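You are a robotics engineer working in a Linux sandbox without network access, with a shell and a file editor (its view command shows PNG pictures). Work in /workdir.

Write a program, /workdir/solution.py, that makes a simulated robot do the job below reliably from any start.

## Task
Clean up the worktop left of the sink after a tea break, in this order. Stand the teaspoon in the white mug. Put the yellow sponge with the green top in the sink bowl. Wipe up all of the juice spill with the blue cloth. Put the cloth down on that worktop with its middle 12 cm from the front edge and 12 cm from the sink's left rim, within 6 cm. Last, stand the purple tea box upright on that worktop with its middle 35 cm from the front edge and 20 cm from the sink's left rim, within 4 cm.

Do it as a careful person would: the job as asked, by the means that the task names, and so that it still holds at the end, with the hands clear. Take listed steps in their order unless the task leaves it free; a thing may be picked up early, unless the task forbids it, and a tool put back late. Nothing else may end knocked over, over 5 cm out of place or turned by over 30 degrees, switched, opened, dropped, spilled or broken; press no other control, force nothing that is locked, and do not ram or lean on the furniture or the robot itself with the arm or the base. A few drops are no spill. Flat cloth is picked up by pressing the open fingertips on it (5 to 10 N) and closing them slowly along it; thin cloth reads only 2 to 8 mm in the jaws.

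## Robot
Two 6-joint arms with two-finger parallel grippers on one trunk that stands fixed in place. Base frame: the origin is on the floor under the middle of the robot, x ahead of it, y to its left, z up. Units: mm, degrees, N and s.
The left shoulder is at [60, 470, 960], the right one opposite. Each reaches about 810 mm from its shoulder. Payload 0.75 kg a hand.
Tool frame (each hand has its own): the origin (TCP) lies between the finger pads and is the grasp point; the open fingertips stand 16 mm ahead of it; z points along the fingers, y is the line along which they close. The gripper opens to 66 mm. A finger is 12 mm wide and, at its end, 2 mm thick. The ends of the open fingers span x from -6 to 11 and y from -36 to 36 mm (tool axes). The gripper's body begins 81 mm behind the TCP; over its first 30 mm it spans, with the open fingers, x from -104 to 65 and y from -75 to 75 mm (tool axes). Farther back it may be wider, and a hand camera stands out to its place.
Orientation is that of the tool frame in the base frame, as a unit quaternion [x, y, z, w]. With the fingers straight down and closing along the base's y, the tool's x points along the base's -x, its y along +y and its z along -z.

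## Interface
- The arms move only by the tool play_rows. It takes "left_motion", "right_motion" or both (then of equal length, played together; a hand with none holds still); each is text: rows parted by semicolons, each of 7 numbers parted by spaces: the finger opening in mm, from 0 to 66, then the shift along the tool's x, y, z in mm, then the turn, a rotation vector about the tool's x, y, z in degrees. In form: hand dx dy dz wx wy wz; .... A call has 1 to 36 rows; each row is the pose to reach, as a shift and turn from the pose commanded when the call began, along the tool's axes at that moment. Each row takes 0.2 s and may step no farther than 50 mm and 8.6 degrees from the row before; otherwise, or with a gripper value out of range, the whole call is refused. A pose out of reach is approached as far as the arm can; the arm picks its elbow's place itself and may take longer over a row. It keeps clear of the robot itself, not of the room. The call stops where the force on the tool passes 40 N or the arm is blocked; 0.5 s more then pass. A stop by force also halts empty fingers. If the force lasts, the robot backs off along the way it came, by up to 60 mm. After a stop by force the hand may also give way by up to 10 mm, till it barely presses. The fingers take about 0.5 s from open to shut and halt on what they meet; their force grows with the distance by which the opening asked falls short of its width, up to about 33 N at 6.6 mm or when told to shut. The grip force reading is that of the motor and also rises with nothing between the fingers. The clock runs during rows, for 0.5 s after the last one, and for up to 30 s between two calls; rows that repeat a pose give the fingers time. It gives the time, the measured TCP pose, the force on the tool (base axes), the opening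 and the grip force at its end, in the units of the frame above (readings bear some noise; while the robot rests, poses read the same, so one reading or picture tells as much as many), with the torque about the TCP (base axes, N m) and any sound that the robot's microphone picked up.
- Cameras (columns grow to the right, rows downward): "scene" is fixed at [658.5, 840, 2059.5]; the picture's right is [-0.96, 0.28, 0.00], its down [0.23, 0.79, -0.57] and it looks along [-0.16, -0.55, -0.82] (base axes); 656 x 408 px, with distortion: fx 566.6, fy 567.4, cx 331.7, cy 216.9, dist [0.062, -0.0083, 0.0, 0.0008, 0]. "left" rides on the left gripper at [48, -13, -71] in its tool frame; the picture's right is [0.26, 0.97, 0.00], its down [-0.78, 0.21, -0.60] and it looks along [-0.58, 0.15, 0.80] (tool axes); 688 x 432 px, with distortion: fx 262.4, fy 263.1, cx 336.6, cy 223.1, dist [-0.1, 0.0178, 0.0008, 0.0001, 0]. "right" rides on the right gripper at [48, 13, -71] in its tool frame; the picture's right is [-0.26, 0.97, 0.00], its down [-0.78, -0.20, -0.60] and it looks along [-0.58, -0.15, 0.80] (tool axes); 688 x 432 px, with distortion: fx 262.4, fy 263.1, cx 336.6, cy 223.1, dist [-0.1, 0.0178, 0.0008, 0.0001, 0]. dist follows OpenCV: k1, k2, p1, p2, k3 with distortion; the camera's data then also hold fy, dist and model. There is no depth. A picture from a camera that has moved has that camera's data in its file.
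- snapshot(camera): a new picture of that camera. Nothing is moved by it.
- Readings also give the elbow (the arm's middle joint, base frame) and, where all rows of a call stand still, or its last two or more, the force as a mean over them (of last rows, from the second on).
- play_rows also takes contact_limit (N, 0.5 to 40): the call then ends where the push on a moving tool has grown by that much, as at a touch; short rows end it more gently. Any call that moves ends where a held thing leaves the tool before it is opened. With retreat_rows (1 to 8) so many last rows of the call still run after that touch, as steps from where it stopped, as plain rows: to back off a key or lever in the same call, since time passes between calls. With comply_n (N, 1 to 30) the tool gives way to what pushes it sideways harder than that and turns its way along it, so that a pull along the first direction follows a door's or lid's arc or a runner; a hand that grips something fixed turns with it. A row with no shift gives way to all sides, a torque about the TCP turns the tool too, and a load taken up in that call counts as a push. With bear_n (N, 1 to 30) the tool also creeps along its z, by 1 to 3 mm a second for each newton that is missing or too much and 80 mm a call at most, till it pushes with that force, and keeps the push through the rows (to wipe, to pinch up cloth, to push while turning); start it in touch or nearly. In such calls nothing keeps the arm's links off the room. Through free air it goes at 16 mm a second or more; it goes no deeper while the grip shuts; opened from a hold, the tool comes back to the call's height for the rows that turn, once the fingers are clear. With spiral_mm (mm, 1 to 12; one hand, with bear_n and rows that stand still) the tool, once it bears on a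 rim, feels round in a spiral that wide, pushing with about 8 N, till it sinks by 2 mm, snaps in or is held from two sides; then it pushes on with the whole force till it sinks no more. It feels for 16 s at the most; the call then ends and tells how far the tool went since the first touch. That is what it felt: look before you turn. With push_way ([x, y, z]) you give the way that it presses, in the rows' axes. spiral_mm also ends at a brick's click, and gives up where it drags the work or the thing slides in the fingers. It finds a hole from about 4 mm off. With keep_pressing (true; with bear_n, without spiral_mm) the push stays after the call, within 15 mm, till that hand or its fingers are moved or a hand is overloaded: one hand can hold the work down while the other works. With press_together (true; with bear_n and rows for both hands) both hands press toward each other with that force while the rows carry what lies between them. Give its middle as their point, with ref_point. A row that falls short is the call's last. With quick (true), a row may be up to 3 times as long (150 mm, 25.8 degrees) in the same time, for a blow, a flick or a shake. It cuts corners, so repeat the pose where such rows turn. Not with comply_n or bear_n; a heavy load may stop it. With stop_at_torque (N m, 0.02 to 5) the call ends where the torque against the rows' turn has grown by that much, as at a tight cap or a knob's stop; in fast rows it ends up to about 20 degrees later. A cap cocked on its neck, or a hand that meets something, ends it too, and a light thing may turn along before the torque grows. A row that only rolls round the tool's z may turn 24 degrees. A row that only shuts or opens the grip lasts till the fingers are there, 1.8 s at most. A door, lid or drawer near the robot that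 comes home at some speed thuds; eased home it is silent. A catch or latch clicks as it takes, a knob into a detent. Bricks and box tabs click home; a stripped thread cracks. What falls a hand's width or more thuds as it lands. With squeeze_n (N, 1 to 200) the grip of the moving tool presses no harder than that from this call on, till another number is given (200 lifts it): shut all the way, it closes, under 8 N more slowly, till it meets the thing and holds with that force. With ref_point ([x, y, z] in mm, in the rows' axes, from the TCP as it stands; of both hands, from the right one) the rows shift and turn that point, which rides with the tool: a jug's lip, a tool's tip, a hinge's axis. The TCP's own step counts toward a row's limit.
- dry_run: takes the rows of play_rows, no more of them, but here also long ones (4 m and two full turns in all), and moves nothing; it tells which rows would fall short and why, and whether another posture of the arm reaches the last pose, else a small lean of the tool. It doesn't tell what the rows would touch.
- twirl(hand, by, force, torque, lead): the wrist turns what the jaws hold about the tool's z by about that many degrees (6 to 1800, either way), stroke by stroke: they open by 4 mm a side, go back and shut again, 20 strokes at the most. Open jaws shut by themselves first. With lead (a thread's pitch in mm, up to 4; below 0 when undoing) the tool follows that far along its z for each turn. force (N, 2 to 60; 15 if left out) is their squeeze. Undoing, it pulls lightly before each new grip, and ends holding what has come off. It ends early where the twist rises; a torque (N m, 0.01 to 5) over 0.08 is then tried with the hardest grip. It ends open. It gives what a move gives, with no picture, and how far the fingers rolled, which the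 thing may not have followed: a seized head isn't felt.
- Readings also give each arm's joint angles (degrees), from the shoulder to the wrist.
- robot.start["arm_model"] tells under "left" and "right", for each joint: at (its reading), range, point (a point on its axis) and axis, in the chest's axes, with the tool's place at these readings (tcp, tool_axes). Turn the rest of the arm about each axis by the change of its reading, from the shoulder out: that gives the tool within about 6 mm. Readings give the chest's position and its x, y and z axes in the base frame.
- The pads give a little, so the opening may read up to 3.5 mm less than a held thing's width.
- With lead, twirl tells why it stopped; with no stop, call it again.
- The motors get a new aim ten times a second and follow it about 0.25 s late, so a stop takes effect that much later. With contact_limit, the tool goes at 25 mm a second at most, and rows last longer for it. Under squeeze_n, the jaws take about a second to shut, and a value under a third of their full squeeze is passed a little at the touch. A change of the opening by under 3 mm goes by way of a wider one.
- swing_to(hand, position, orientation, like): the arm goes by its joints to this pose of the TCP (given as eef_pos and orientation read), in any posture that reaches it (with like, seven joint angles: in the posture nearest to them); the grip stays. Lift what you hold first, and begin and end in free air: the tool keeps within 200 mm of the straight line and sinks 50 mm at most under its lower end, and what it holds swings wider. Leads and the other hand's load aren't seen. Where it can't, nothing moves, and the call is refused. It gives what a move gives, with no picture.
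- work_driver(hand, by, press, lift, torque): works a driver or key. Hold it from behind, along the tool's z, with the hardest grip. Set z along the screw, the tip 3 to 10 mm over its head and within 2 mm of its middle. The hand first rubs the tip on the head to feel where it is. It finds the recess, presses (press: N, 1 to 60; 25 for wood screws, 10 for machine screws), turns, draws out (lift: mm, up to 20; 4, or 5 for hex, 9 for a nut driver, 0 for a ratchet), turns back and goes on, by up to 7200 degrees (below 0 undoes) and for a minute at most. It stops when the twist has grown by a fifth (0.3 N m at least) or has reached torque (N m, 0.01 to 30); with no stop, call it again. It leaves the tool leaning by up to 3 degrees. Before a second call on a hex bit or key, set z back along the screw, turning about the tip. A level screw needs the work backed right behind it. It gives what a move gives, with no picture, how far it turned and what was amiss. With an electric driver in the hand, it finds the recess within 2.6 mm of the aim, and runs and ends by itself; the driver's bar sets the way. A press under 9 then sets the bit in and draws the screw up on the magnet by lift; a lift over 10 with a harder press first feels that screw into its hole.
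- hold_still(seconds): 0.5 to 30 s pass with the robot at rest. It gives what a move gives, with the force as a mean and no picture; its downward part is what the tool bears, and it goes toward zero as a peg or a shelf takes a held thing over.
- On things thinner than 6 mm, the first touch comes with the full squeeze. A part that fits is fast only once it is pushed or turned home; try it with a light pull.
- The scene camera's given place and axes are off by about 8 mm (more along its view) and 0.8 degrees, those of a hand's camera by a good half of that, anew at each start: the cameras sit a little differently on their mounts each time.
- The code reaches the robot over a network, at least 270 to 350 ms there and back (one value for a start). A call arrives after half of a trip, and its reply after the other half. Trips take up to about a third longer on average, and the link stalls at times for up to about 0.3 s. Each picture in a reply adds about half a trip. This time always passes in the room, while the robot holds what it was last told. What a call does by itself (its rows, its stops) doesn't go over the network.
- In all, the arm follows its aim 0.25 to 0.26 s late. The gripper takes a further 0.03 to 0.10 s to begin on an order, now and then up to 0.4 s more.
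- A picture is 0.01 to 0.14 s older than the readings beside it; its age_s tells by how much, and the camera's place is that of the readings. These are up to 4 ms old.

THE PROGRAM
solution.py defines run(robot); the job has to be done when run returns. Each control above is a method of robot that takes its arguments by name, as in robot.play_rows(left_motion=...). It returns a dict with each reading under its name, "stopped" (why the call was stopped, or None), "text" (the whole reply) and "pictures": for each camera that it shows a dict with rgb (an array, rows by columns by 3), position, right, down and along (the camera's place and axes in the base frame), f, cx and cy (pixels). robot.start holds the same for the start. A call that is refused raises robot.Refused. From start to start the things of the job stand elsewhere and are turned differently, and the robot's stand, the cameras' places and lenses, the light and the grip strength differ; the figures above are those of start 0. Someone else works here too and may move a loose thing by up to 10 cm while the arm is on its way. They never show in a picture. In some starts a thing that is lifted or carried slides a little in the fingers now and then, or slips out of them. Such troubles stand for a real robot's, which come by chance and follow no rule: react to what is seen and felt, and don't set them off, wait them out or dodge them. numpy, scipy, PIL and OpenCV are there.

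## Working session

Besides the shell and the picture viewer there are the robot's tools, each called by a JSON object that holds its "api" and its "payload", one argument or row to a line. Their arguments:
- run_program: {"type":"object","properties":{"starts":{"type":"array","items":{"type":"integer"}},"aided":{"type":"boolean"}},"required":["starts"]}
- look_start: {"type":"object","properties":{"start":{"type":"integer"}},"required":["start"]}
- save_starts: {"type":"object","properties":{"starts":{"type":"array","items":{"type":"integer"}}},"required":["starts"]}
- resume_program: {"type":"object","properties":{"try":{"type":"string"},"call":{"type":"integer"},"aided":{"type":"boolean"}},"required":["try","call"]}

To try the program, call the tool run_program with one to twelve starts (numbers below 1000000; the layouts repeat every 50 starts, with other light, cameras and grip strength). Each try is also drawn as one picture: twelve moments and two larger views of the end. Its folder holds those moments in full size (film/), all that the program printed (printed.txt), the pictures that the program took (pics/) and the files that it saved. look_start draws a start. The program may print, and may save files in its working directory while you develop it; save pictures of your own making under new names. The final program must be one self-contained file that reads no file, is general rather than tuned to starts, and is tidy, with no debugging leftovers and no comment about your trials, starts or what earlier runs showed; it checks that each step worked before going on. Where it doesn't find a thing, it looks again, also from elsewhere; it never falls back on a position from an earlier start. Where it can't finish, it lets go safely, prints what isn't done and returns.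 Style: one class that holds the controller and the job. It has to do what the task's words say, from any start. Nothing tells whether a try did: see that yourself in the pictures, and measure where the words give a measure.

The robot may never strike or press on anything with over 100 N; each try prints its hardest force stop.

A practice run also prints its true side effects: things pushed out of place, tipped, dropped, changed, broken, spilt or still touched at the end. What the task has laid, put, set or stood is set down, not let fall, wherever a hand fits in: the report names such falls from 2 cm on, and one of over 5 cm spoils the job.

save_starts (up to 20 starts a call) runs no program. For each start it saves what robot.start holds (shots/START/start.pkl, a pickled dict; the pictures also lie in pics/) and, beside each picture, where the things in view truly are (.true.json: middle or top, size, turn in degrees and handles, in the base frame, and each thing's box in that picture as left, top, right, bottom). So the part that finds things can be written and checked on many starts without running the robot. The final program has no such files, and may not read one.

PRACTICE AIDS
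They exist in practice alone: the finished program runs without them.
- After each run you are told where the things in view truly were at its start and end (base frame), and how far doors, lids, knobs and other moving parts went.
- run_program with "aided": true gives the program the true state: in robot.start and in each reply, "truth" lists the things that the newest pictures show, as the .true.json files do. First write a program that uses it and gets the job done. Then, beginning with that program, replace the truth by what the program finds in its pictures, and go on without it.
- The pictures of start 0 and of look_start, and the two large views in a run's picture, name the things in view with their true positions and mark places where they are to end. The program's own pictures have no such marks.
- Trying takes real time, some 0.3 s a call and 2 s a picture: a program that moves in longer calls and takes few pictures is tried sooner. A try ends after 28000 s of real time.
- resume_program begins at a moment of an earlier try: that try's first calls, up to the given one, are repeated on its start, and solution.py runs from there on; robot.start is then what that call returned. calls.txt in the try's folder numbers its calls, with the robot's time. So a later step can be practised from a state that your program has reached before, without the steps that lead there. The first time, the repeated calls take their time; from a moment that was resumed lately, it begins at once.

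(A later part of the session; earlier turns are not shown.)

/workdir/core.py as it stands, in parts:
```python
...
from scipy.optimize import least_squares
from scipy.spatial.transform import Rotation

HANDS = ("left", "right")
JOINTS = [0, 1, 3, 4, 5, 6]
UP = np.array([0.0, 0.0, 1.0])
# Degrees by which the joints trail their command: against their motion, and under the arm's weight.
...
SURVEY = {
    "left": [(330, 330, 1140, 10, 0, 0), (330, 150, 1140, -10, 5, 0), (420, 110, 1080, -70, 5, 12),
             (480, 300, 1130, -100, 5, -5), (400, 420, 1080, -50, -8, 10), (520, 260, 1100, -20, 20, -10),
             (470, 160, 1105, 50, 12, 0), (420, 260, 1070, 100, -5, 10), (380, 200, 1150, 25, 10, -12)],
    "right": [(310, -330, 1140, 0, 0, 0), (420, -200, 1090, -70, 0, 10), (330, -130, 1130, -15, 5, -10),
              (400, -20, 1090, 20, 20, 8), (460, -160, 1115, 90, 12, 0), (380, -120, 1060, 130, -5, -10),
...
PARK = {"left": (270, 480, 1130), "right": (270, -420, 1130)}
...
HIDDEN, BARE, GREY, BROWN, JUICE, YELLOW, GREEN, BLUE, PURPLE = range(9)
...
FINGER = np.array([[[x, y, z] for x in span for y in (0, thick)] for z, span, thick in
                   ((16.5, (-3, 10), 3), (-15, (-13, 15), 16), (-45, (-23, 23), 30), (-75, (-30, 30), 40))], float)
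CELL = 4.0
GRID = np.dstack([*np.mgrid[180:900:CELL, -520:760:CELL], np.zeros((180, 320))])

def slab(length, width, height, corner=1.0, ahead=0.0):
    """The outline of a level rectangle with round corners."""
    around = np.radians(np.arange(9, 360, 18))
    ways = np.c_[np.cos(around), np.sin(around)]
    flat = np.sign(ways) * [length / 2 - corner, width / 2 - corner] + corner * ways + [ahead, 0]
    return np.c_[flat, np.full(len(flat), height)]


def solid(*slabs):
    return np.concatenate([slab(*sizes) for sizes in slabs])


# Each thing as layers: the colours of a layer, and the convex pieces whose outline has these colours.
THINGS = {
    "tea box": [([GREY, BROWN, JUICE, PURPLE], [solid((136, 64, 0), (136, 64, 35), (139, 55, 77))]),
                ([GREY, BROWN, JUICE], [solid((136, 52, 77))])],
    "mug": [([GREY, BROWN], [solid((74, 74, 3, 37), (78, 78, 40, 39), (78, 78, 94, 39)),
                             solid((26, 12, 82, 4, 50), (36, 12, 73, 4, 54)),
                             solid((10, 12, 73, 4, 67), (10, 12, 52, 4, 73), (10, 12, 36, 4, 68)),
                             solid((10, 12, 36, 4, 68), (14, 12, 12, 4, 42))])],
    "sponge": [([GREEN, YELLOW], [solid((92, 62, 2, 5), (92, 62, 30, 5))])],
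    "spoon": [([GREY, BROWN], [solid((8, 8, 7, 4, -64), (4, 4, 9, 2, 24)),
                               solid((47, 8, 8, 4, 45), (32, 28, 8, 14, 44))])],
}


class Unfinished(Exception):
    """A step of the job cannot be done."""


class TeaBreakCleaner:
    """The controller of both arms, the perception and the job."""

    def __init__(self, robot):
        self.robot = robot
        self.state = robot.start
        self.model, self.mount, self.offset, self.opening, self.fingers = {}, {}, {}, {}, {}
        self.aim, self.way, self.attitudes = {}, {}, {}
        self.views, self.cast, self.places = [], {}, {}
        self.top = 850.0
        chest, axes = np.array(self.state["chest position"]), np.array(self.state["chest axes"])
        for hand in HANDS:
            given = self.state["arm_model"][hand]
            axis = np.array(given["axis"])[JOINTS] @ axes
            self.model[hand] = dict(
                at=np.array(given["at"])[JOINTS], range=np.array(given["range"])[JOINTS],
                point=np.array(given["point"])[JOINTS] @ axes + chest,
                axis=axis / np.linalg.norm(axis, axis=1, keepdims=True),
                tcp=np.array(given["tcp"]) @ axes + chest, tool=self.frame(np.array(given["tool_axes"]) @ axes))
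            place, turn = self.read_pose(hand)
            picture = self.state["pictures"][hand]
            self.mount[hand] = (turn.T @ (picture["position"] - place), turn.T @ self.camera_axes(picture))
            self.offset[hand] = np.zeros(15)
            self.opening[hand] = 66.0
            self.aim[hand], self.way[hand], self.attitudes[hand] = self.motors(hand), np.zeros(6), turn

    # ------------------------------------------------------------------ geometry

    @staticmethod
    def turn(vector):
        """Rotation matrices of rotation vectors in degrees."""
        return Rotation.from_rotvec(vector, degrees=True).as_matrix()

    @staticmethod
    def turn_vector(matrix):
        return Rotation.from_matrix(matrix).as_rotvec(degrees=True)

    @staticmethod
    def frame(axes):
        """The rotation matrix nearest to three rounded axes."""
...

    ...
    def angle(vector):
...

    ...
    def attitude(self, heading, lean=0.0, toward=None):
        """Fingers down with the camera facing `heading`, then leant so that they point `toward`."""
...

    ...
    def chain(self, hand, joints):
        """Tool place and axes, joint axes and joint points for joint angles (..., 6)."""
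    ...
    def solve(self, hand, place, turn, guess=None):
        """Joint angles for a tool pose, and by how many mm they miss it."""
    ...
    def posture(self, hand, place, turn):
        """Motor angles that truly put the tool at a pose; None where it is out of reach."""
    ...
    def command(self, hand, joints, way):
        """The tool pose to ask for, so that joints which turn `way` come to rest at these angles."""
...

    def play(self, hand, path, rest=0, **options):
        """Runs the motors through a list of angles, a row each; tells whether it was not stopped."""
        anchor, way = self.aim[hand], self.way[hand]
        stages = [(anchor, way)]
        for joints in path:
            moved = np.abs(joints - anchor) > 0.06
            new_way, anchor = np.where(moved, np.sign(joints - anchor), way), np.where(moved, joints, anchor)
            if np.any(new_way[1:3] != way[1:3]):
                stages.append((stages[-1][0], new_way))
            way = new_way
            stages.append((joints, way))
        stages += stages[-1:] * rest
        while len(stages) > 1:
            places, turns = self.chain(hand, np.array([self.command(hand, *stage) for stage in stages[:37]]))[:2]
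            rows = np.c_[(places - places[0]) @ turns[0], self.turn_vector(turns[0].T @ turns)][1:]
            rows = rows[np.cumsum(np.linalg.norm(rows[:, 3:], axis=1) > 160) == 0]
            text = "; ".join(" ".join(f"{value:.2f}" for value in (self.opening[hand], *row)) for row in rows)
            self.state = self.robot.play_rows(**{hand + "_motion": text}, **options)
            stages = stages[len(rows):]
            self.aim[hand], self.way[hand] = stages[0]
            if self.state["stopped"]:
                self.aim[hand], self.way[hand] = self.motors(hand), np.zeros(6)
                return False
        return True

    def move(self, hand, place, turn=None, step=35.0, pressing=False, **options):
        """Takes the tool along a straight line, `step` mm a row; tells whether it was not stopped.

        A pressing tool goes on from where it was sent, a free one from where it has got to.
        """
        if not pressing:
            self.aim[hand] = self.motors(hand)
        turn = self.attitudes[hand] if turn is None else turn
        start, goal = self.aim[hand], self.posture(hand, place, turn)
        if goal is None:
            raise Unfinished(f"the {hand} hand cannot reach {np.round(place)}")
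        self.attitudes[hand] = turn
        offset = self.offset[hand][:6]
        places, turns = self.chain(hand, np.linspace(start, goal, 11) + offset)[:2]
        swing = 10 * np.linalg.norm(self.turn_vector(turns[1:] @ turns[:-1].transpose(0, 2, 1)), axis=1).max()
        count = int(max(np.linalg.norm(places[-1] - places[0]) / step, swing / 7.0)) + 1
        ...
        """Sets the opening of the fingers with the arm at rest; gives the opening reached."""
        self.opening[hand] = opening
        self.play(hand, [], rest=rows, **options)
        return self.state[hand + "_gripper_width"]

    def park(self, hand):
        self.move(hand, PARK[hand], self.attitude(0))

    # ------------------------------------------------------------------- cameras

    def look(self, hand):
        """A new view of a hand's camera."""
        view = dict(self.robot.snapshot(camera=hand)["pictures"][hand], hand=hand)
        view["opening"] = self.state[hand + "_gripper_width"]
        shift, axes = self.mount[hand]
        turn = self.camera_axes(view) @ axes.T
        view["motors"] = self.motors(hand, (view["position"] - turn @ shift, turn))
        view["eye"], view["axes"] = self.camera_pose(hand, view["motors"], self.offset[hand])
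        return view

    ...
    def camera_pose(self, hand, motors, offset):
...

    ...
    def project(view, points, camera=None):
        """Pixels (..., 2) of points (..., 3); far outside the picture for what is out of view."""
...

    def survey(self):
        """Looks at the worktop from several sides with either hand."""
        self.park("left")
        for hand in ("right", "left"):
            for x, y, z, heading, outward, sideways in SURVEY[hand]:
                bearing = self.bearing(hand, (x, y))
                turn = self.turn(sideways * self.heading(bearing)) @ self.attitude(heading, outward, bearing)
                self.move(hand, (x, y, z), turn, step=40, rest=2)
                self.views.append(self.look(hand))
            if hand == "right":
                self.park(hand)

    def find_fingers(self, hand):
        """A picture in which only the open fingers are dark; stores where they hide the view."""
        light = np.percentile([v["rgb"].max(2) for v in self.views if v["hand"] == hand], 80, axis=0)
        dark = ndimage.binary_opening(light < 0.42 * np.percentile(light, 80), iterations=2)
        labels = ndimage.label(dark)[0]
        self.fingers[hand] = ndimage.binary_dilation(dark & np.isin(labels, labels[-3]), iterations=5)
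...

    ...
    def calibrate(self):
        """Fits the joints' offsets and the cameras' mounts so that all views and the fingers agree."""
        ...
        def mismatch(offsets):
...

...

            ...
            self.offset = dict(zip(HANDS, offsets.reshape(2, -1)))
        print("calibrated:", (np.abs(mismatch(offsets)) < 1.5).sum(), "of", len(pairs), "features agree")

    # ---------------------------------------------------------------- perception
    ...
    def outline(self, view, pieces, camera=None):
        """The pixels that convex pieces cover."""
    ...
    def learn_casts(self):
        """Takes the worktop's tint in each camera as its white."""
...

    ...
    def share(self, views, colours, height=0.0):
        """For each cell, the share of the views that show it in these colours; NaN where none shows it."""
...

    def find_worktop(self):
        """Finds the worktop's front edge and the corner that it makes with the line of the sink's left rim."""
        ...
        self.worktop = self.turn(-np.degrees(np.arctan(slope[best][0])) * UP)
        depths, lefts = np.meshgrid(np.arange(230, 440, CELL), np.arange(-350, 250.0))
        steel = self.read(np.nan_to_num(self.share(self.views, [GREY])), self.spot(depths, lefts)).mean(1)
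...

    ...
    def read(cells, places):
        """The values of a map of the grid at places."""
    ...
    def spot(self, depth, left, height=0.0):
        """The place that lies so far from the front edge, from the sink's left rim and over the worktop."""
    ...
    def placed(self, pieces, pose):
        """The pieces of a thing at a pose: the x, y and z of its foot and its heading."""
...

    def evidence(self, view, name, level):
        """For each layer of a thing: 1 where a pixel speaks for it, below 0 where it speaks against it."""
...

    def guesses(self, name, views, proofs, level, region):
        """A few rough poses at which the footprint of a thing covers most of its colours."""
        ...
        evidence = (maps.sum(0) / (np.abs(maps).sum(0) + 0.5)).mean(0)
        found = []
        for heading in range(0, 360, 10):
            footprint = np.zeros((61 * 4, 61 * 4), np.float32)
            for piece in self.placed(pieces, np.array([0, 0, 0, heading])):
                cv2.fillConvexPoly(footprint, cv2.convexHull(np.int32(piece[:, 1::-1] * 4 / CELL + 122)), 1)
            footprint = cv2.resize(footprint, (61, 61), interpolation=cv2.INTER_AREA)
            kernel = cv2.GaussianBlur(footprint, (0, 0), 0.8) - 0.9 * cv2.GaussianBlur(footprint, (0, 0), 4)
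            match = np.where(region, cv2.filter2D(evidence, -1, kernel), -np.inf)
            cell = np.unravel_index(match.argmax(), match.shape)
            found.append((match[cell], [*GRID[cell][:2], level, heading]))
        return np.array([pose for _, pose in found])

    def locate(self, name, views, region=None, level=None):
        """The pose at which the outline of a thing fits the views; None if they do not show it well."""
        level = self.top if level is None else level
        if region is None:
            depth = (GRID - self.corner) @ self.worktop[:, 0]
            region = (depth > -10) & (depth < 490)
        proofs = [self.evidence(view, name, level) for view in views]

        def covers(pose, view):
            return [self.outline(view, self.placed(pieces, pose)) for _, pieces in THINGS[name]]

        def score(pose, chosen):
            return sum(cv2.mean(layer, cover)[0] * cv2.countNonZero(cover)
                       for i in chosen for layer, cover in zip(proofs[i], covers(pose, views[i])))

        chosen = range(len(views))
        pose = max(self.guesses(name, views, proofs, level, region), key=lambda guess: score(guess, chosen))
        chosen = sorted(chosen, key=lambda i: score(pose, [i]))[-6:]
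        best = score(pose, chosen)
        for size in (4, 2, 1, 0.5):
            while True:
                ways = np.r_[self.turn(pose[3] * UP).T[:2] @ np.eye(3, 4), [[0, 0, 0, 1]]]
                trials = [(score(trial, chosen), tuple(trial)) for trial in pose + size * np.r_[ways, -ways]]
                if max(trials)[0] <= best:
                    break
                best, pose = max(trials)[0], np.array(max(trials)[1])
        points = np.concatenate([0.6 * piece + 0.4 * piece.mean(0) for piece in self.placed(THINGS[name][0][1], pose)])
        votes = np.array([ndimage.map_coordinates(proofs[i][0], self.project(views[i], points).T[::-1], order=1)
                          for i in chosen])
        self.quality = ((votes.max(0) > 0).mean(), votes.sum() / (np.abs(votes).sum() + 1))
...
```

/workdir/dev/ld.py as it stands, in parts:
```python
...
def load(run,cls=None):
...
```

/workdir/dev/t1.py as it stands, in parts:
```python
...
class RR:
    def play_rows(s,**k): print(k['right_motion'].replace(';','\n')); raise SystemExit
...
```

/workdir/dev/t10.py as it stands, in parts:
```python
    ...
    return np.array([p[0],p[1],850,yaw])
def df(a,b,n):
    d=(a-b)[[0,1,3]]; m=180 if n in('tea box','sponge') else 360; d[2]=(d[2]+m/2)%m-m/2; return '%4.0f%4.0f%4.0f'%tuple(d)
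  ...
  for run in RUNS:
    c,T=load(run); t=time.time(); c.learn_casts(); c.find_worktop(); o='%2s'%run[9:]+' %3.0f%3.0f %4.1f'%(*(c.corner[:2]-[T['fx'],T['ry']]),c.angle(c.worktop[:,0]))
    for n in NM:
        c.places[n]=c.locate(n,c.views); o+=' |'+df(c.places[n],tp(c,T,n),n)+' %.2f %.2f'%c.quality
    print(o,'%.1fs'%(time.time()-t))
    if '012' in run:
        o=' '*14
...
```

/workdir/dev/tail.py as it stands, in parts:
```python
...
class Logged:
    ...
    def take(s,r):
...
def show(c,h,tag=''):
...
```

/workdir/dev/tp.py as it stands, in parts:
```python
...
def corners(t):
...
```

```bash
cd /workdir && python3 - <<'E'
import re
s=open('core.py').read()
def between(a,b,new):
    global s
    i=s.index(a); j=s.index(b,i) if b else len(s); s=s[:i]+new+s[j:]
s=s.replace("from scipy.spatial.transform","from scipy.spatial import ConvexHull\nfrom scipy.spatial.transform")
between('def slab(','class TeaBreakCleaner','''def slab(length, width, height, corner=1.0, ahead=0.0):
    """Points round a level rectangle with round corners."""
    around = np.radians(np.arange(11.25, 360, 22.5))
    ways = np.c_[np.cos(around), np.sin(around)]
    flat = np.sign(ways) * [length / 2 - corner, width / 2 - corner] + corner * ways + [ahead, 0]
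    flat = np.concatenate([np.linspace(a, b, int(np.linalg.norm(b - a) / 20) + 1, endpoint=False)
                           for a, b in zip(flat, np.roll(flat, -1, 0))])
    return np.c_[flat, np.full(len(flat), height)]


def solid(*slabs):
    return np.concatenate([slab(*sizes) for sizes in slabs])


# Each thing as layers: the colours of a layer, and the convex pieces whose outline has these colours.
THINGS = {
    "tea box": [([GREY, BROWN, JUICE, PURPLE], [solid((136, 64, 0), (136, 64, 35), (139, 55, 77))]),
                ([GREY, BROWN, JUICE], [solid((136, 52, 77))])],
    "mug": [([GREY, BROWN], [solid((74, 74, 3, 37), (78, 78, 40, 39), (78, 78, 94, 39)),
                             solid((26, 12, 82, 4, 50), (36, 12, 73, 4, 54)),
                             solid((10, 12, 73, 4, 67), (10, 12, 52, 4, 73), (10, 12, 36, 4, 68)),
                             solid((10, 12, 36, 4, 68), (14, 12, 12, 4, 42))])],
    "sponge": [([GREEN, YELLOW], [solid((92, 62, 2, 5), (92, 62, 30, 5))])],
    "spoon": [([GREY, BROWN], [solid((47, 8, 8, 4), (32, 28, 7, 14)),
                               solid((45, 7, 7, 3, -90), (45, 7, 8, 3, -90)),
                               solid((47, 4, 8, 2, -44), (47, 4, 9, 2, -44))])],
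}
# The rail, the camera bar and the wrist of a hand, in the tool frame.
HAND = solid((64, 150, -81, 8), (64, 150, -115, 8), (169, 70, -81, 8, -20), (169, 70, -125, 8, -20),
             (34, 60, -60, 5, 48), (80, 80, -160, 40), (80, 80, -200, 40), (80, 80, -235, 40))
# The room that the handle of a spoon in the mug may take.
SPOON_IN_MUG = solid((78, 78, 94, 39), (120, 120, 130, 60), (90, 90, 142, 45))


class Mishap(Exception):
    """A step went otherwise than planned."""


''')
s=s.replace("Unfinished","Mishap")
s=s.replace('''        self.views, self.cast, self.places = [], {}, {}
''','''        self.views, self.cast, self.places, self.load = [], {}, {}, {}
        self.cloth = self.spill = self.corner = self.worktop = self.sink = None
        self.wanted = list(THINGS)
''')
between('    def play(','    def park(','''    def play(self, hand, path, rest=0, **options):
        """Runs the motors through a list of angles, a row each."""
        anchor, way = self.aim[hand], self.way[hand]
        stages = [(anchor, way)]
        for joints in path:
            moved = np.abs(joints - anchor) > 0.06
            new_way, anchor = np.where(moved, np.sign(joints - anchor), way), np.where(moved, joints, anchor)
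            if np.any(new_way[1:3] != way[1:3]):
                stages.append((stages[-1][0], new_way))
            way = new_way
            stages.append((joints, way))
        stages += stages[-1:] * rest
        while len(stages) > 1:
            places, turns = self.chain(hand, np.array([self.command(hand, *stage) for stage in stages[:37]]))[:2]
            rows = np.c_[(places - places[0]) @ turns[0], self.turn_vector(turns[0].T @ turns)][1:]
            rows = rows[np.cumsum(np.linalg.norm(rows[:, 3:], axis=1) > 160) == 0]
            text = "; ".join(" ".join(f"{value:.2f}" for value in (self.opening[hand], *row)) for row in rows)
            self.state = self.robot.play_rows(**{hand + "_motion": text}, **options)
            stages = stages[len(rows):]
            self.aim[hand], self.way[hand] = stages[0]
            if self.state["stopped"]:
                self.aim[hand], self.way[hand] = self.motors(hand), np.zeros(6)
                self.attitudes[hand] = self.pose(hand)[1]
                raise Mishap(f"the {hand} arm was stopped: {self.state['stopped']}")
            if hand in self.load and not self.holds(hand):
                raise Mishap(f"the {self.load[hand]['name']} has left the fingers")

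    def route(self, hand, start, goal, step=35.0):
        """Motor angles that take the tool along a straight line, by `step` mm or 7 degrees at most."""
        joints = np.linspace(start, goal, 40) + self.offset[hand][:6]
        line = np.linspace(*self.chain(hand, joints[[0, -1]])[0], len(joints))
        ways = np.array([[1, 0, 0, 0, 0, 0], [0, 1, 0, 0, -1, 0], [0, 0, 1, 0, -1, 0]], float)
        for _ in range(5):
            places, turns, axes, points = self.chain(hand, joints)
            slopes = ways @ np.cross(axes, places[:, None] - points)
            change = np.linalg.solve(slopes @ slopes.transpose(0, 2, 1) + 300 * np.eye(3),
                                     slopes @ (line - places)[..., None])
            joints = joints + np.degrees(change[..., 0]) @ ways
        swings = np.linalg.norm(self.turn_vector(turns[1:] @ turns[:-1].transpose(0, 2, 1)), axis=1)
        rows = np.r_[0, np.cumsum(np.maximum(np.linalg.norm(line[1] - line[0]) / step, swings / 7) + 1e-6)]
        marks = np.linspace(0, rows[-1], int(rows[-1]) + 2)[1:]
        return np.array([np.interp(marks, rows, angles) for angles in joints.T]).T - self.offset[hand][:6]

    def move(self, hand, place, turn=None, step=35.0, pressing=False, **options):
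        """Takes the tool straight to a pose. A pressing tool goes on from where it was sent, not from where it is."""
        if not pressing:
            self.aim[hand] = self.motors(hand)
        turn = self.attitudes[hand] if turn is None else turn
        goal = self.posture(hand, place, turn)
        if goal is None:
            raise Mishap(f"the {hand} hand cannot reach {np.round(place)}")
        self.attitudes[hand] = turn
        self.play(hand, self.route(hand, self.aim[hand], goal, step), **options)

    def settle(self, hand, place, turn=None, within=1.5, step=20.0):
        """Moves, then corrects what the soft joints have left."""
        for _ in range(4):
            self.move(hand, place, turn, step, rest=1)
            if np.linalg.norm((self.pose(hand)[0] - place) * [1, 1, 0.5]) < within:
                break

    def press(self, hand, place, lag, beyond=15.0):
        """Lowers the tool to a place and on, till something holds it `lag` mm over its aim; gives that aim."""
        aim = np.array(place, float)
        while True:
            self.move(hand, aim, step=6, rest=1, pressing=True)
            height = self.pose(hand)[0][2]
            if height - aim[2] > 0.8 * lag or height < place[2] - beyond:
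                return aim
            aim[2] = min(height - lag, aim[2] - 2)

    def grip(self, hand, opening, rows=1, **options):
        """Sets the opening of the fingers with the arm at rest."""
        self.opening[hand] = opening
        self.play(hand, [], rest=rows, **options)

    def width(self, hand):
        return self.state[hand + "_gripper_width"]

''')
between('    def park(','    # ------------------------------------------------------------------- cameras','''    # ------------------------------------------------------------------ planning

    def body(self, hand, motors, opening=None):
        """Points on the hand, its load and the forearm, for a list of motor angles."""
        places, turns, _, points = self.chain(hand, np.array(motors) + self.offset[hand][:6])
        half = (self.width(hand) if opening is None else opening) / 2
        finger = np.linspace(FINGER[:-1], FINGER[1:], 3).reshape(-1, 3) + [0, half, 0]
        own = [HAND, finger, finger * [1, -1, 1]] + ([self.load[hand]["points"]] if hand in self.load else [])
        cloud = places[:, None] + np.concatenate(own) @ turns.transpose(0, 2, 1)
        forearm = np.linspace(points[:, 2], points[:, 4], 12) - 45 * UP
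        return np.r_[cloud.reshape(-1, 3), forearm.reshape(-1, 3)] + self.offset[hand][12:]

    def obstacles(self, hand, but=None):
        """The bounding planes of each piece that a hand has to keep clear of."""
        pieces = [piece for name, pose in self.places.items() if name != but
                  for piece in self.placed(THINGS[name][0][1], pose)]
        if "spoon" not in self.wanted and "mug" in self.places:
            pieces += self.placed([SPOON_IN_MUG], self.places["mug"])
        if self.cloth is not None and but != "cloth":
            pieces.append(np.r_[self.cloth, self.cloth + 15 * UP])
        other = self.body(OTHER[hand], [self.motors(OTHER[hand])])
        return ([np.unique(ConvexHull(piece).equations.round(3), axis=0) for piece in pieces]
                + [ConvexHull(other[::7]).equations - [0, 0, 0, 30]])

    @staticmethod
    def clearance(points, obstacles):
        return min((points @ planes[:, :3].T + planes[:, 3]).max(1).min() for planes in obstacles)

    def lifted(self, hand, place, turn, height):
        """The place at a height over this one, drawn toward the shoulder as far as the arm needs."""
        for inward in range(0, 300, 12):
            above = np.r_[place[:2], max(height, place[2])] - inward * self.heading(self.bearing(hand, place))
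            if self.posture(hand, above, turn) is not None:
                return above
        raise Mishap(f"the {hand} hand cannot get above {np.round(place)}")

    def rise(self, hand, by, step=15.0):
        place, turn = self.pose(hand)[0], self.attitudes[hand]
        self.move(hand, self.lifted(hand, place, turn, place[2] + by), turn, step)

    def travel(self, hand, place, turn, step=35.0):
        """Takes the tool to a pose, as far over the things on the way as it has to be."""
        if self.posture(hand, place, turn) is None:
            raise Mishap(f"the {hand} hand cannot reach {np.round(place)}")
        obstacles, ends = self.obstacles(hand), [(self.pose(hand)[0], self.attitudes[hand]), (np.array(place), turn)]
        for height in np.r_[np.arange(min(ends[0][0][2], place[2]), self.top + 270, 25), self.top + 270]:
            stops = [self.posture(hand, self.lifted(hand, *end, height), end[1]) for end in ends]
            if self.clearance(self.body(hand, self.route(hand, *stops, 25)), obstacles) > 18:
                break
        stops = [self.motors(hand), *stops, self.posture(hand, place, turn)]
        self.aim[hand], self.attitudes[hand] = stops[0], turn
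        if height <= ends[0][0][2]:
            del stops[1]
        self.play(hand, np.concatenate([self.route(hand, *leg, step) for leg in zip(stops, stops[1:])]), rest=1)

    def park(self, hand):
        if np.linalg.norm(self.pose(hand)[0] - PARK[hand]) > 40:
            self.travel(hand, PARK[hand], self.attitude(0), step=40)

    def choose(self, hand, options, obstacles, opening=None, room=25.0):
        """Of options (cost, turn, places), the cheapest that is in reach and has room; None if there is none."""
        best, least = None, np.inf
        for option in sorted(options, key=lambda option: option[0]):
            cost, turn, places = option
            if cost >= least:
                break
            motors = []
            for place in places:
                motors.append(self.posture(hand, place, turn))
                if motors[-1] is None:
                    break
            else:
                free = self.clearance(self.body(hand, motors, opening), obstacles)
                cost += max(room - free, 0) ** 2 / 8 + 0.05 * abs(motors[0][3]) + 0.02 * abs(motors[0][5])
                if cost < least and free > -12:
                    best, least = option, cost
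        return best

''')
s=s.replace('HANDS = ("left", "right")\n','HANDS = ("left", "right")\nOTHER = {"left": "right", "right": "left"}\n')
s=s.replace('''hand=hand)
        view["opening"] = self.state[hand + "_gripper_width"]''','hand=hand, opening=self.width(hand))')
between('    def survey(','    def find_fingers','''    def survey(self):
        """Looks at the worktop from several sides with either hand."""
        self.views = []
        for hand in ("right", "left"):
            self.park(OTHER[hand])
            for x, y, z, heading, outward, sideways in SURVEY[hand]:
                bearing = self.bearing(hand, (x, y))
                turn = self.turn(sideways * self.heading(bearing)) @ self.attitude(heading, outward, bearing)
                self.travel(hand, self.lifted(hand, (x, y, z), turn, z), turn, step=40)
                self.views.append(self.look(hand))

''')
between('        depths, lefts = np.meshgrid','    @staticmethod\n    def read(','''        depths, lefts = np.mgrid[-40:680.0, -350:250.0]
        steel = self.read(np.nan_to_num(self.share(self.views, [GREY])), self.spot(depths, lefts))
        rim = np.convolve(steel[270:480].mean(0), np.repeat([-1, 1], 60), "valid")
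        if rim.max() < 35:
            raise Mishap("the sink's left rim is not to be seen")
        self.corner = self.spot(0, lefts[0, rim.argmax() + 60])
        across = steel[:, max(rim.argmax() - 140, 0):max(rim.argmax() - 80, 1)].mean(1)
        self.sink = depths[np.convolve(across, np.repeat([1, -1], 60), "valid")[:250].argmax() + 60, 0]

''')
s=s.replace("def evidence(self, view, name, level):","def evidence(self, view, name):")
between('        found = []\n        for heading in range(0, 360, 10)',None,'''        for heading in range(0, 360, 10):
            footprint = np.zeros((71 * 4, 71 * 4), np.float32)
            for piece in self.placed(pieces, np.array([0, 0, 0, heading])):
                cv2.fillConvexPoly(footprint, cv2.convexHull(np.int32(piece[:, 1::-1] * 4 / CELL + 142)), 1)
            footprint = cv2.resize(footprint, (71, 71), interpolation=cv2.INTER_AREA)
            kernel = cv2.GaussianBlur(footprint, (0, 0), 0.8) - 0.9 * cv2.GaussianBlur(footprint, (0, 0), 4)
            match = np.where(region, cv2.filter2D(evidence, -1, kernel), -np.inf)
            yield np.array([*GRID[np.unravel_index(match.argmax(), match.shape)][:2], level, heading])

    def support(self, name, pose, views, proofs):
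        """How much of a thing the views show at a pose, and how well that agrees with its colours (-1 to 1)."""
        pieces = self.placed(THINGS[name][0][1], pose)[:1 if name == "mug" else None]
        points = np.concatenate([part * piece + (1 - part) * piece.mean(0) for piece in pieces for part in (0.3, 0.7)])
        votes = np.array([ndimage.map_coordinates(proof[0], self.project(view, points).T[::-1], order=1)
                          for view, proof in zip(views, proofs)])
        return (np.abs(votes).max(0) > 0.05).mean(), votes.sum() / (np.abs(votes).sum() + 1)

    def locate(self, name, views, near=None):
        """The pose at which the outline of a thing fits the views; None if they do not show it well."""
        if near is None:
            level, region = self.top, np.abs((GRID - self.corner) @ self.worktop[:, 0] - 240) < 250
        else:
            level, region = near[2], np.linalg.norm(GRID[..., :2] - near[:2], axis=2) < 150
        proofs = [self.evidence(view, name) for view in views]
        pose = max(self.guesses(name, views, proofs, level, region), key=lambda p: self.fit(name, p, views, proofs))
        views, proofs = zip(*sorted(zip(views, proofs), key=lambda pair: self.fit(name, pose, *zip(pair)))[-5:])
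        pose = self.refine(name, pose, views, proofs)
        pose = max((pose + [0, 0, 0, by] for by in range(0, 360, 3)), key=lambda p: self.fit(name, p, views, proofs))
        pose = self.refine(name, pose, views, proofs)
        self.quality = shown, agreement = self.support(name, pose, views, proofs)
        return pose if shown > 0.6 and agreement > (0.45 if name == "spoon" else 0.65) else None

    def fit(self, name, pose, views, proofs):
        """The sum of the evidence within the outline of a thing."""
        total = 0.0
        for layer, (_, pieces) in enumerate(THINGS[name]):
            pieces = self.placed(pieces, pose)
            for view, proof in zip(views, proofs):
                cover = self.outline(view, pieces)
                total += cv2.mean(proof[layer], cover)[0] * cv2.countNonZero(cover)
        return total

    def refine(self, name, pose, views, proofs):
        best = self.fit(name, pose, views, proofs)
        for size in (4, 2, 1, 0.5):
            while True:
                ways = np.r_[self.turn(pose[3] * UP).T[:2] @ np.eye(3, 4), [[0, 0, 0, 1]]]
                trials = pose + size * np.r_[ways, -ways]
                fits = [self.fit(name, trial, views, proofs) for trial in trials]
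                if max(fits) <= best:
                    break
                best, pose = max(fits), trials[np.argmax(fits)]
        return pose

    def find_cloth(self, views):
        """The places on the worktop that the cloth covers; None unless the views show nearly all of it."""
        blue = self.share(views, [BLUE], 12)
        cells = ndimage.binary_closing((blue > 0.5) & (GRID[..., 1] < 650), iterations=5)
        labels, count = ndimage.label(ndimage.binary_opening(ndimage.binary_fill_holes(cells), iterations=2))
        cells = labels == 1 + np.argmax(np.bincount(labels.ravel(), minlength=2)[1:])
        border = ndimage.binary_dilation(cells, iterations=2) & ~cells
        if cells.sum() * CELL ** 2 > 4000 and np.isnan(blue[border]).mean() < 0.25:
            return GRID[cells] + self.top * UP
        return None

    def find_juice(self, views):
        """The places on the worktop that show juice, and the map of the cells that the views show."""
        shown = seen = 0
        for view in views:
            colours = self.colours(view)
            things = self.outline(view, [piece for name, pose in self.places.items()
                                         for piece in self.placed(THINGS[name][0][1], pose)])
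            cloth = cv2.morphologyEx(np.uint8(colours == BLUE), cv2.MORPH_CLOSE, np.ones((35, 35)))
            free = (cv2.dilate(things | cloth, np.ones((9, 9))) == 0) & (colours != HIDDEN)
            shown, seen = shown + self.flat(view, free & np.isin(colours, [JUICE, BROWN])), seen + self.flat(view, free)
        depth, left = np.moveaxis((GRID - self.corner) @ self.worktop[:, :2], -1, 0)
        cells = (shown > 0.6 * np.maximum(seen, 0.6)) & (depth > 15) & (depth < 490) & (left > 5) & (left < 600)
        return GRID[cells] + self.top * UP, seen

    def take_stock(self):
        """Looks round and finds everything that is still of concern."""
        self.survey()
        if not self.cast:
            self.calibrate()
            self.learn_casts()
        if self.sink is None:
            self.find_worktop()
        self.places = {}
        for name in self.wanted:
            pose = self.locate(name, self.views)
            if pose is not None:
                self.places[name] = pose
        self.cloth, self.spill = self.find_cloth(self.views), self.find_juice(self.views)[0]

    def where(self, name):
        if name not in self.places:
            raise Mishap(f"the {name} is not to be seen")
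        return self.places[name]

    def glance(self, hand):
        """A new view; follows the things that it shows to have left their places."""
        view = self.look(hand)
        if hand in self.load:
            return view
        for name, pose in list(self.places.items()):
            shown, agreement = self.support(name, pose, [view], [self.evidence(view, name)])
            if name != "spoon" and shown > 0.5 and agreement < 0.3:
                pose = self.locate(name, [view], pose)
                if pose is None:
                    raise Mishap(f"the {name} has left its place")
                self.places[name] = pose
        return view

    def behold(self, hand, place, turn, distance=130.0):
        """A view of a place from a distance along the fingers."""
        stand, obstacles = place - distance * turn[:, 2] + 15 * turn[:, 0], self.obstacles(hand)
        for height in stand[2] + np.arange(0, 160, 20):
            above = self.lifted(hand, stand, turn, height)
            if self.clearance(self.body(hand, [self.posture(hand, above, turn)]), obstacles) > 25:
                break
        self.travel(hand, above, turn)
        return self.glance(hand)

    def watch(self, place):
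        """A view of a place on the worktop from the right hand, which keeps to its own side."""
        stand = self.spot(110, -60, 220)
        heading = self.angle(place[:2] - stand[:2])
        slope = np.degrees(np.arctan2(np.linalg.norm(place[:2] - stand[:2]) + 70, 230))
        turn = self.attitude(heading, np.clip(slope - 25, 15, 40), (heading + self.bearing("right", stand)) / 2)
        self.travel("right", self.lifted("right", stand, turn, stand[2]), turn)
        return self.glance("right")
''')
s=s.replace('''        print("calibrated:", (np.abs(mismatch(offsets)) < 1.5).sum(), "of", len(pairs), "features agree")
''','''        if (np.abs(mismatch(offsets)) < 1.5).sum() < 150:
            self.offset = {hand: np.zeros(15) for hand in HANDS}
            raise Mishap("the views of the hand cameras do not agree")
        for view in self.views:
            view["eye"], view["axes"] = self.camera_pose(view["hand"], view["motors"], self.offset[view["hand"]])
        self.attitudes = {hand: self.pose(hand)[1] for hand in HANDS}
''')
open('core.py','w').write(s)
E
sed -i "s/def df(a,b,n):/def df(a,b,n):\n    if a is None or b is None: return '        None'/; s/ %4.1f'%(\*(c.corner\[:2\]-\[T\['fx'\],T\['ry'\]\]),c.angle(c.worktop\[:,0\]))/ %4.0f'%(*(c.corner[:2]-[T['fx'],T['ry']]),c.sink)/" dev/t10.py
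python3 - <<'E'
s=open('/workdir/dev/t10.py').read()
s=s.replace("    print(o,'%.1fs'","    k=c.find_cloth(c.views); j=c.find_juice(c.views)[0]; o+=' %s %s %s'%((k.mean(0)-T['blue cloth']['centre'])[:2].round(),(j.mean(0)-c.corner)[:2].round(),np.ptp(j,axis=0)[:2])\n    print(o,'%.1fs'").replace("if '012' in run","if 0")
open('/workdir/dev/t10.py','w').write(s)
E
python3 dev/t10.py
```

```text
 0  -9  0  116 |  -5   1   0 1.00 0.99 |  -6   3   0 1.00 1.00 |  -3   1   1 1.00 1.00 | -18 -43   0 1.00 0.99 [-1.  3.] [318. 144.] [80. 96.] 2.7s
 1  -6  0  115 |   1  -1   0 1.00 1.00 |   2  -2  -0 1.00 1.00 |  -1   0  -1 1.00 1.00 |  46  -7  -0 1.00 0.89 [-1.  2.] [318. 136.] [ 72. 100.] 2.7s
 2 -11 -1  113 |  -6  -1   0 1.00 1.00 |  -4   0  -0 1.00 1.00 |  -7  -0  -1 1.00 1.00 |  17  40  -0 1.00 0.99 [-8.  1.] [318. 139.] [ 76. 100.] 2.6s
 3 -11  5  114 |  -7   6   0 1.00 1.00 | -11   4   2 1.00 1.00 |  -8   5  -0 1.00 1.00 |  -1  50  -0 1.00 0.80 [-8.  6.] [311. 140.] [76. 96.] 2.6s
 4 -10  4  116 |  -6   2   0 1.00 1.00 |  -5   2   1 1.00 1.00 |  -4   2   1 1.00 1.00 |  41   8   1 1.00 0.96 [-3.  4.] [315. 140.] [ 80. 100.] 2.7s
 5  -4  0  116 |   5  -7  -0 1.00 1.00 |   6  -7  -0 1.00 1.00 |   2  -3  -2 1.00 1.00 | -39  12  -1 1.00 0.68 [-0. -2.] [317. 134.] [ 80. 104.] 2.7s
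 6  -8 -5  116 |   1  -2  -2 1.00 0.99 |   6  -4  -3 1.00 1.00 |   1  -4  -1 1.00 1.00 |  -4 -53   2 1.00 0.91 [-2. -2.] [324. 136.] [ 76. 100.] 2.5s
 7  -3 -2  115 |   3  -1   0 1.00 1.00 |   4  -5  -2 1.00 1.00 |   2  -3  -0 1.00 1.00 | -15 -46   1 1.00 0.86 [1. 0.] [317. 139.] [ 80. 100.] 2.5s
 9  -4  1  117 |   4  -2   0 1.00 1.00 |   5  -3   0 1.00 1.00 |   3  -1  -0 1.00 1.00 | -42  -6  -0 1.00 0.71 [2. 1.] [320. 133.] [ 72. 100.] 2.6s
11  -9  2  118 |  -4  -1   1 1.00 0.99 |  -4  -1   1 1.00 1.00 |  -3   3  -1 1.00 1.00 | -32 -33   1 1.00 0.88 [-2.  4.] [320. 140.] [ 76. 100.] 2.5s
12  -8  1  118 |   1   0   1 1.00 1.00 |   1  -0   0 1.00 1.00 |  -1  -1  -1 1.00 1.00 |   0 -48   2 1.00 0.94 [-1. -0.] [319. 136.] [ 72. 100.] 2.5s
15  -5 -1  115 |   3  -2   0 1.00 0.98 |   6  -4   0 1.00 1.00 |   2  -2  -1 1.00 1.00 |  -1  42  -0 1.00 0.98 [-0.  0.] [319. 137.] [ 84. 100.] 2.6s
17  -4  3  118 |   3  -0   0 1.00 1.00 |   1   1   0 1.00 1.00 |   3   2   0 1.00 1.00 | -43  -6   1 1.00 0.70 [3. 2.] [319. 136.] [ 72. 104.] 2.6s
19  -9  0  115 |  -3   1   2 1.00 1.00 |  -5   0  -0 1.00 0.99 |  -4  -1  -0 1.00 1.00 | -16 -45   2 1.00 0.88 [-4.  1.] [315. 141.] [ 80. 100.] 2.5s
```

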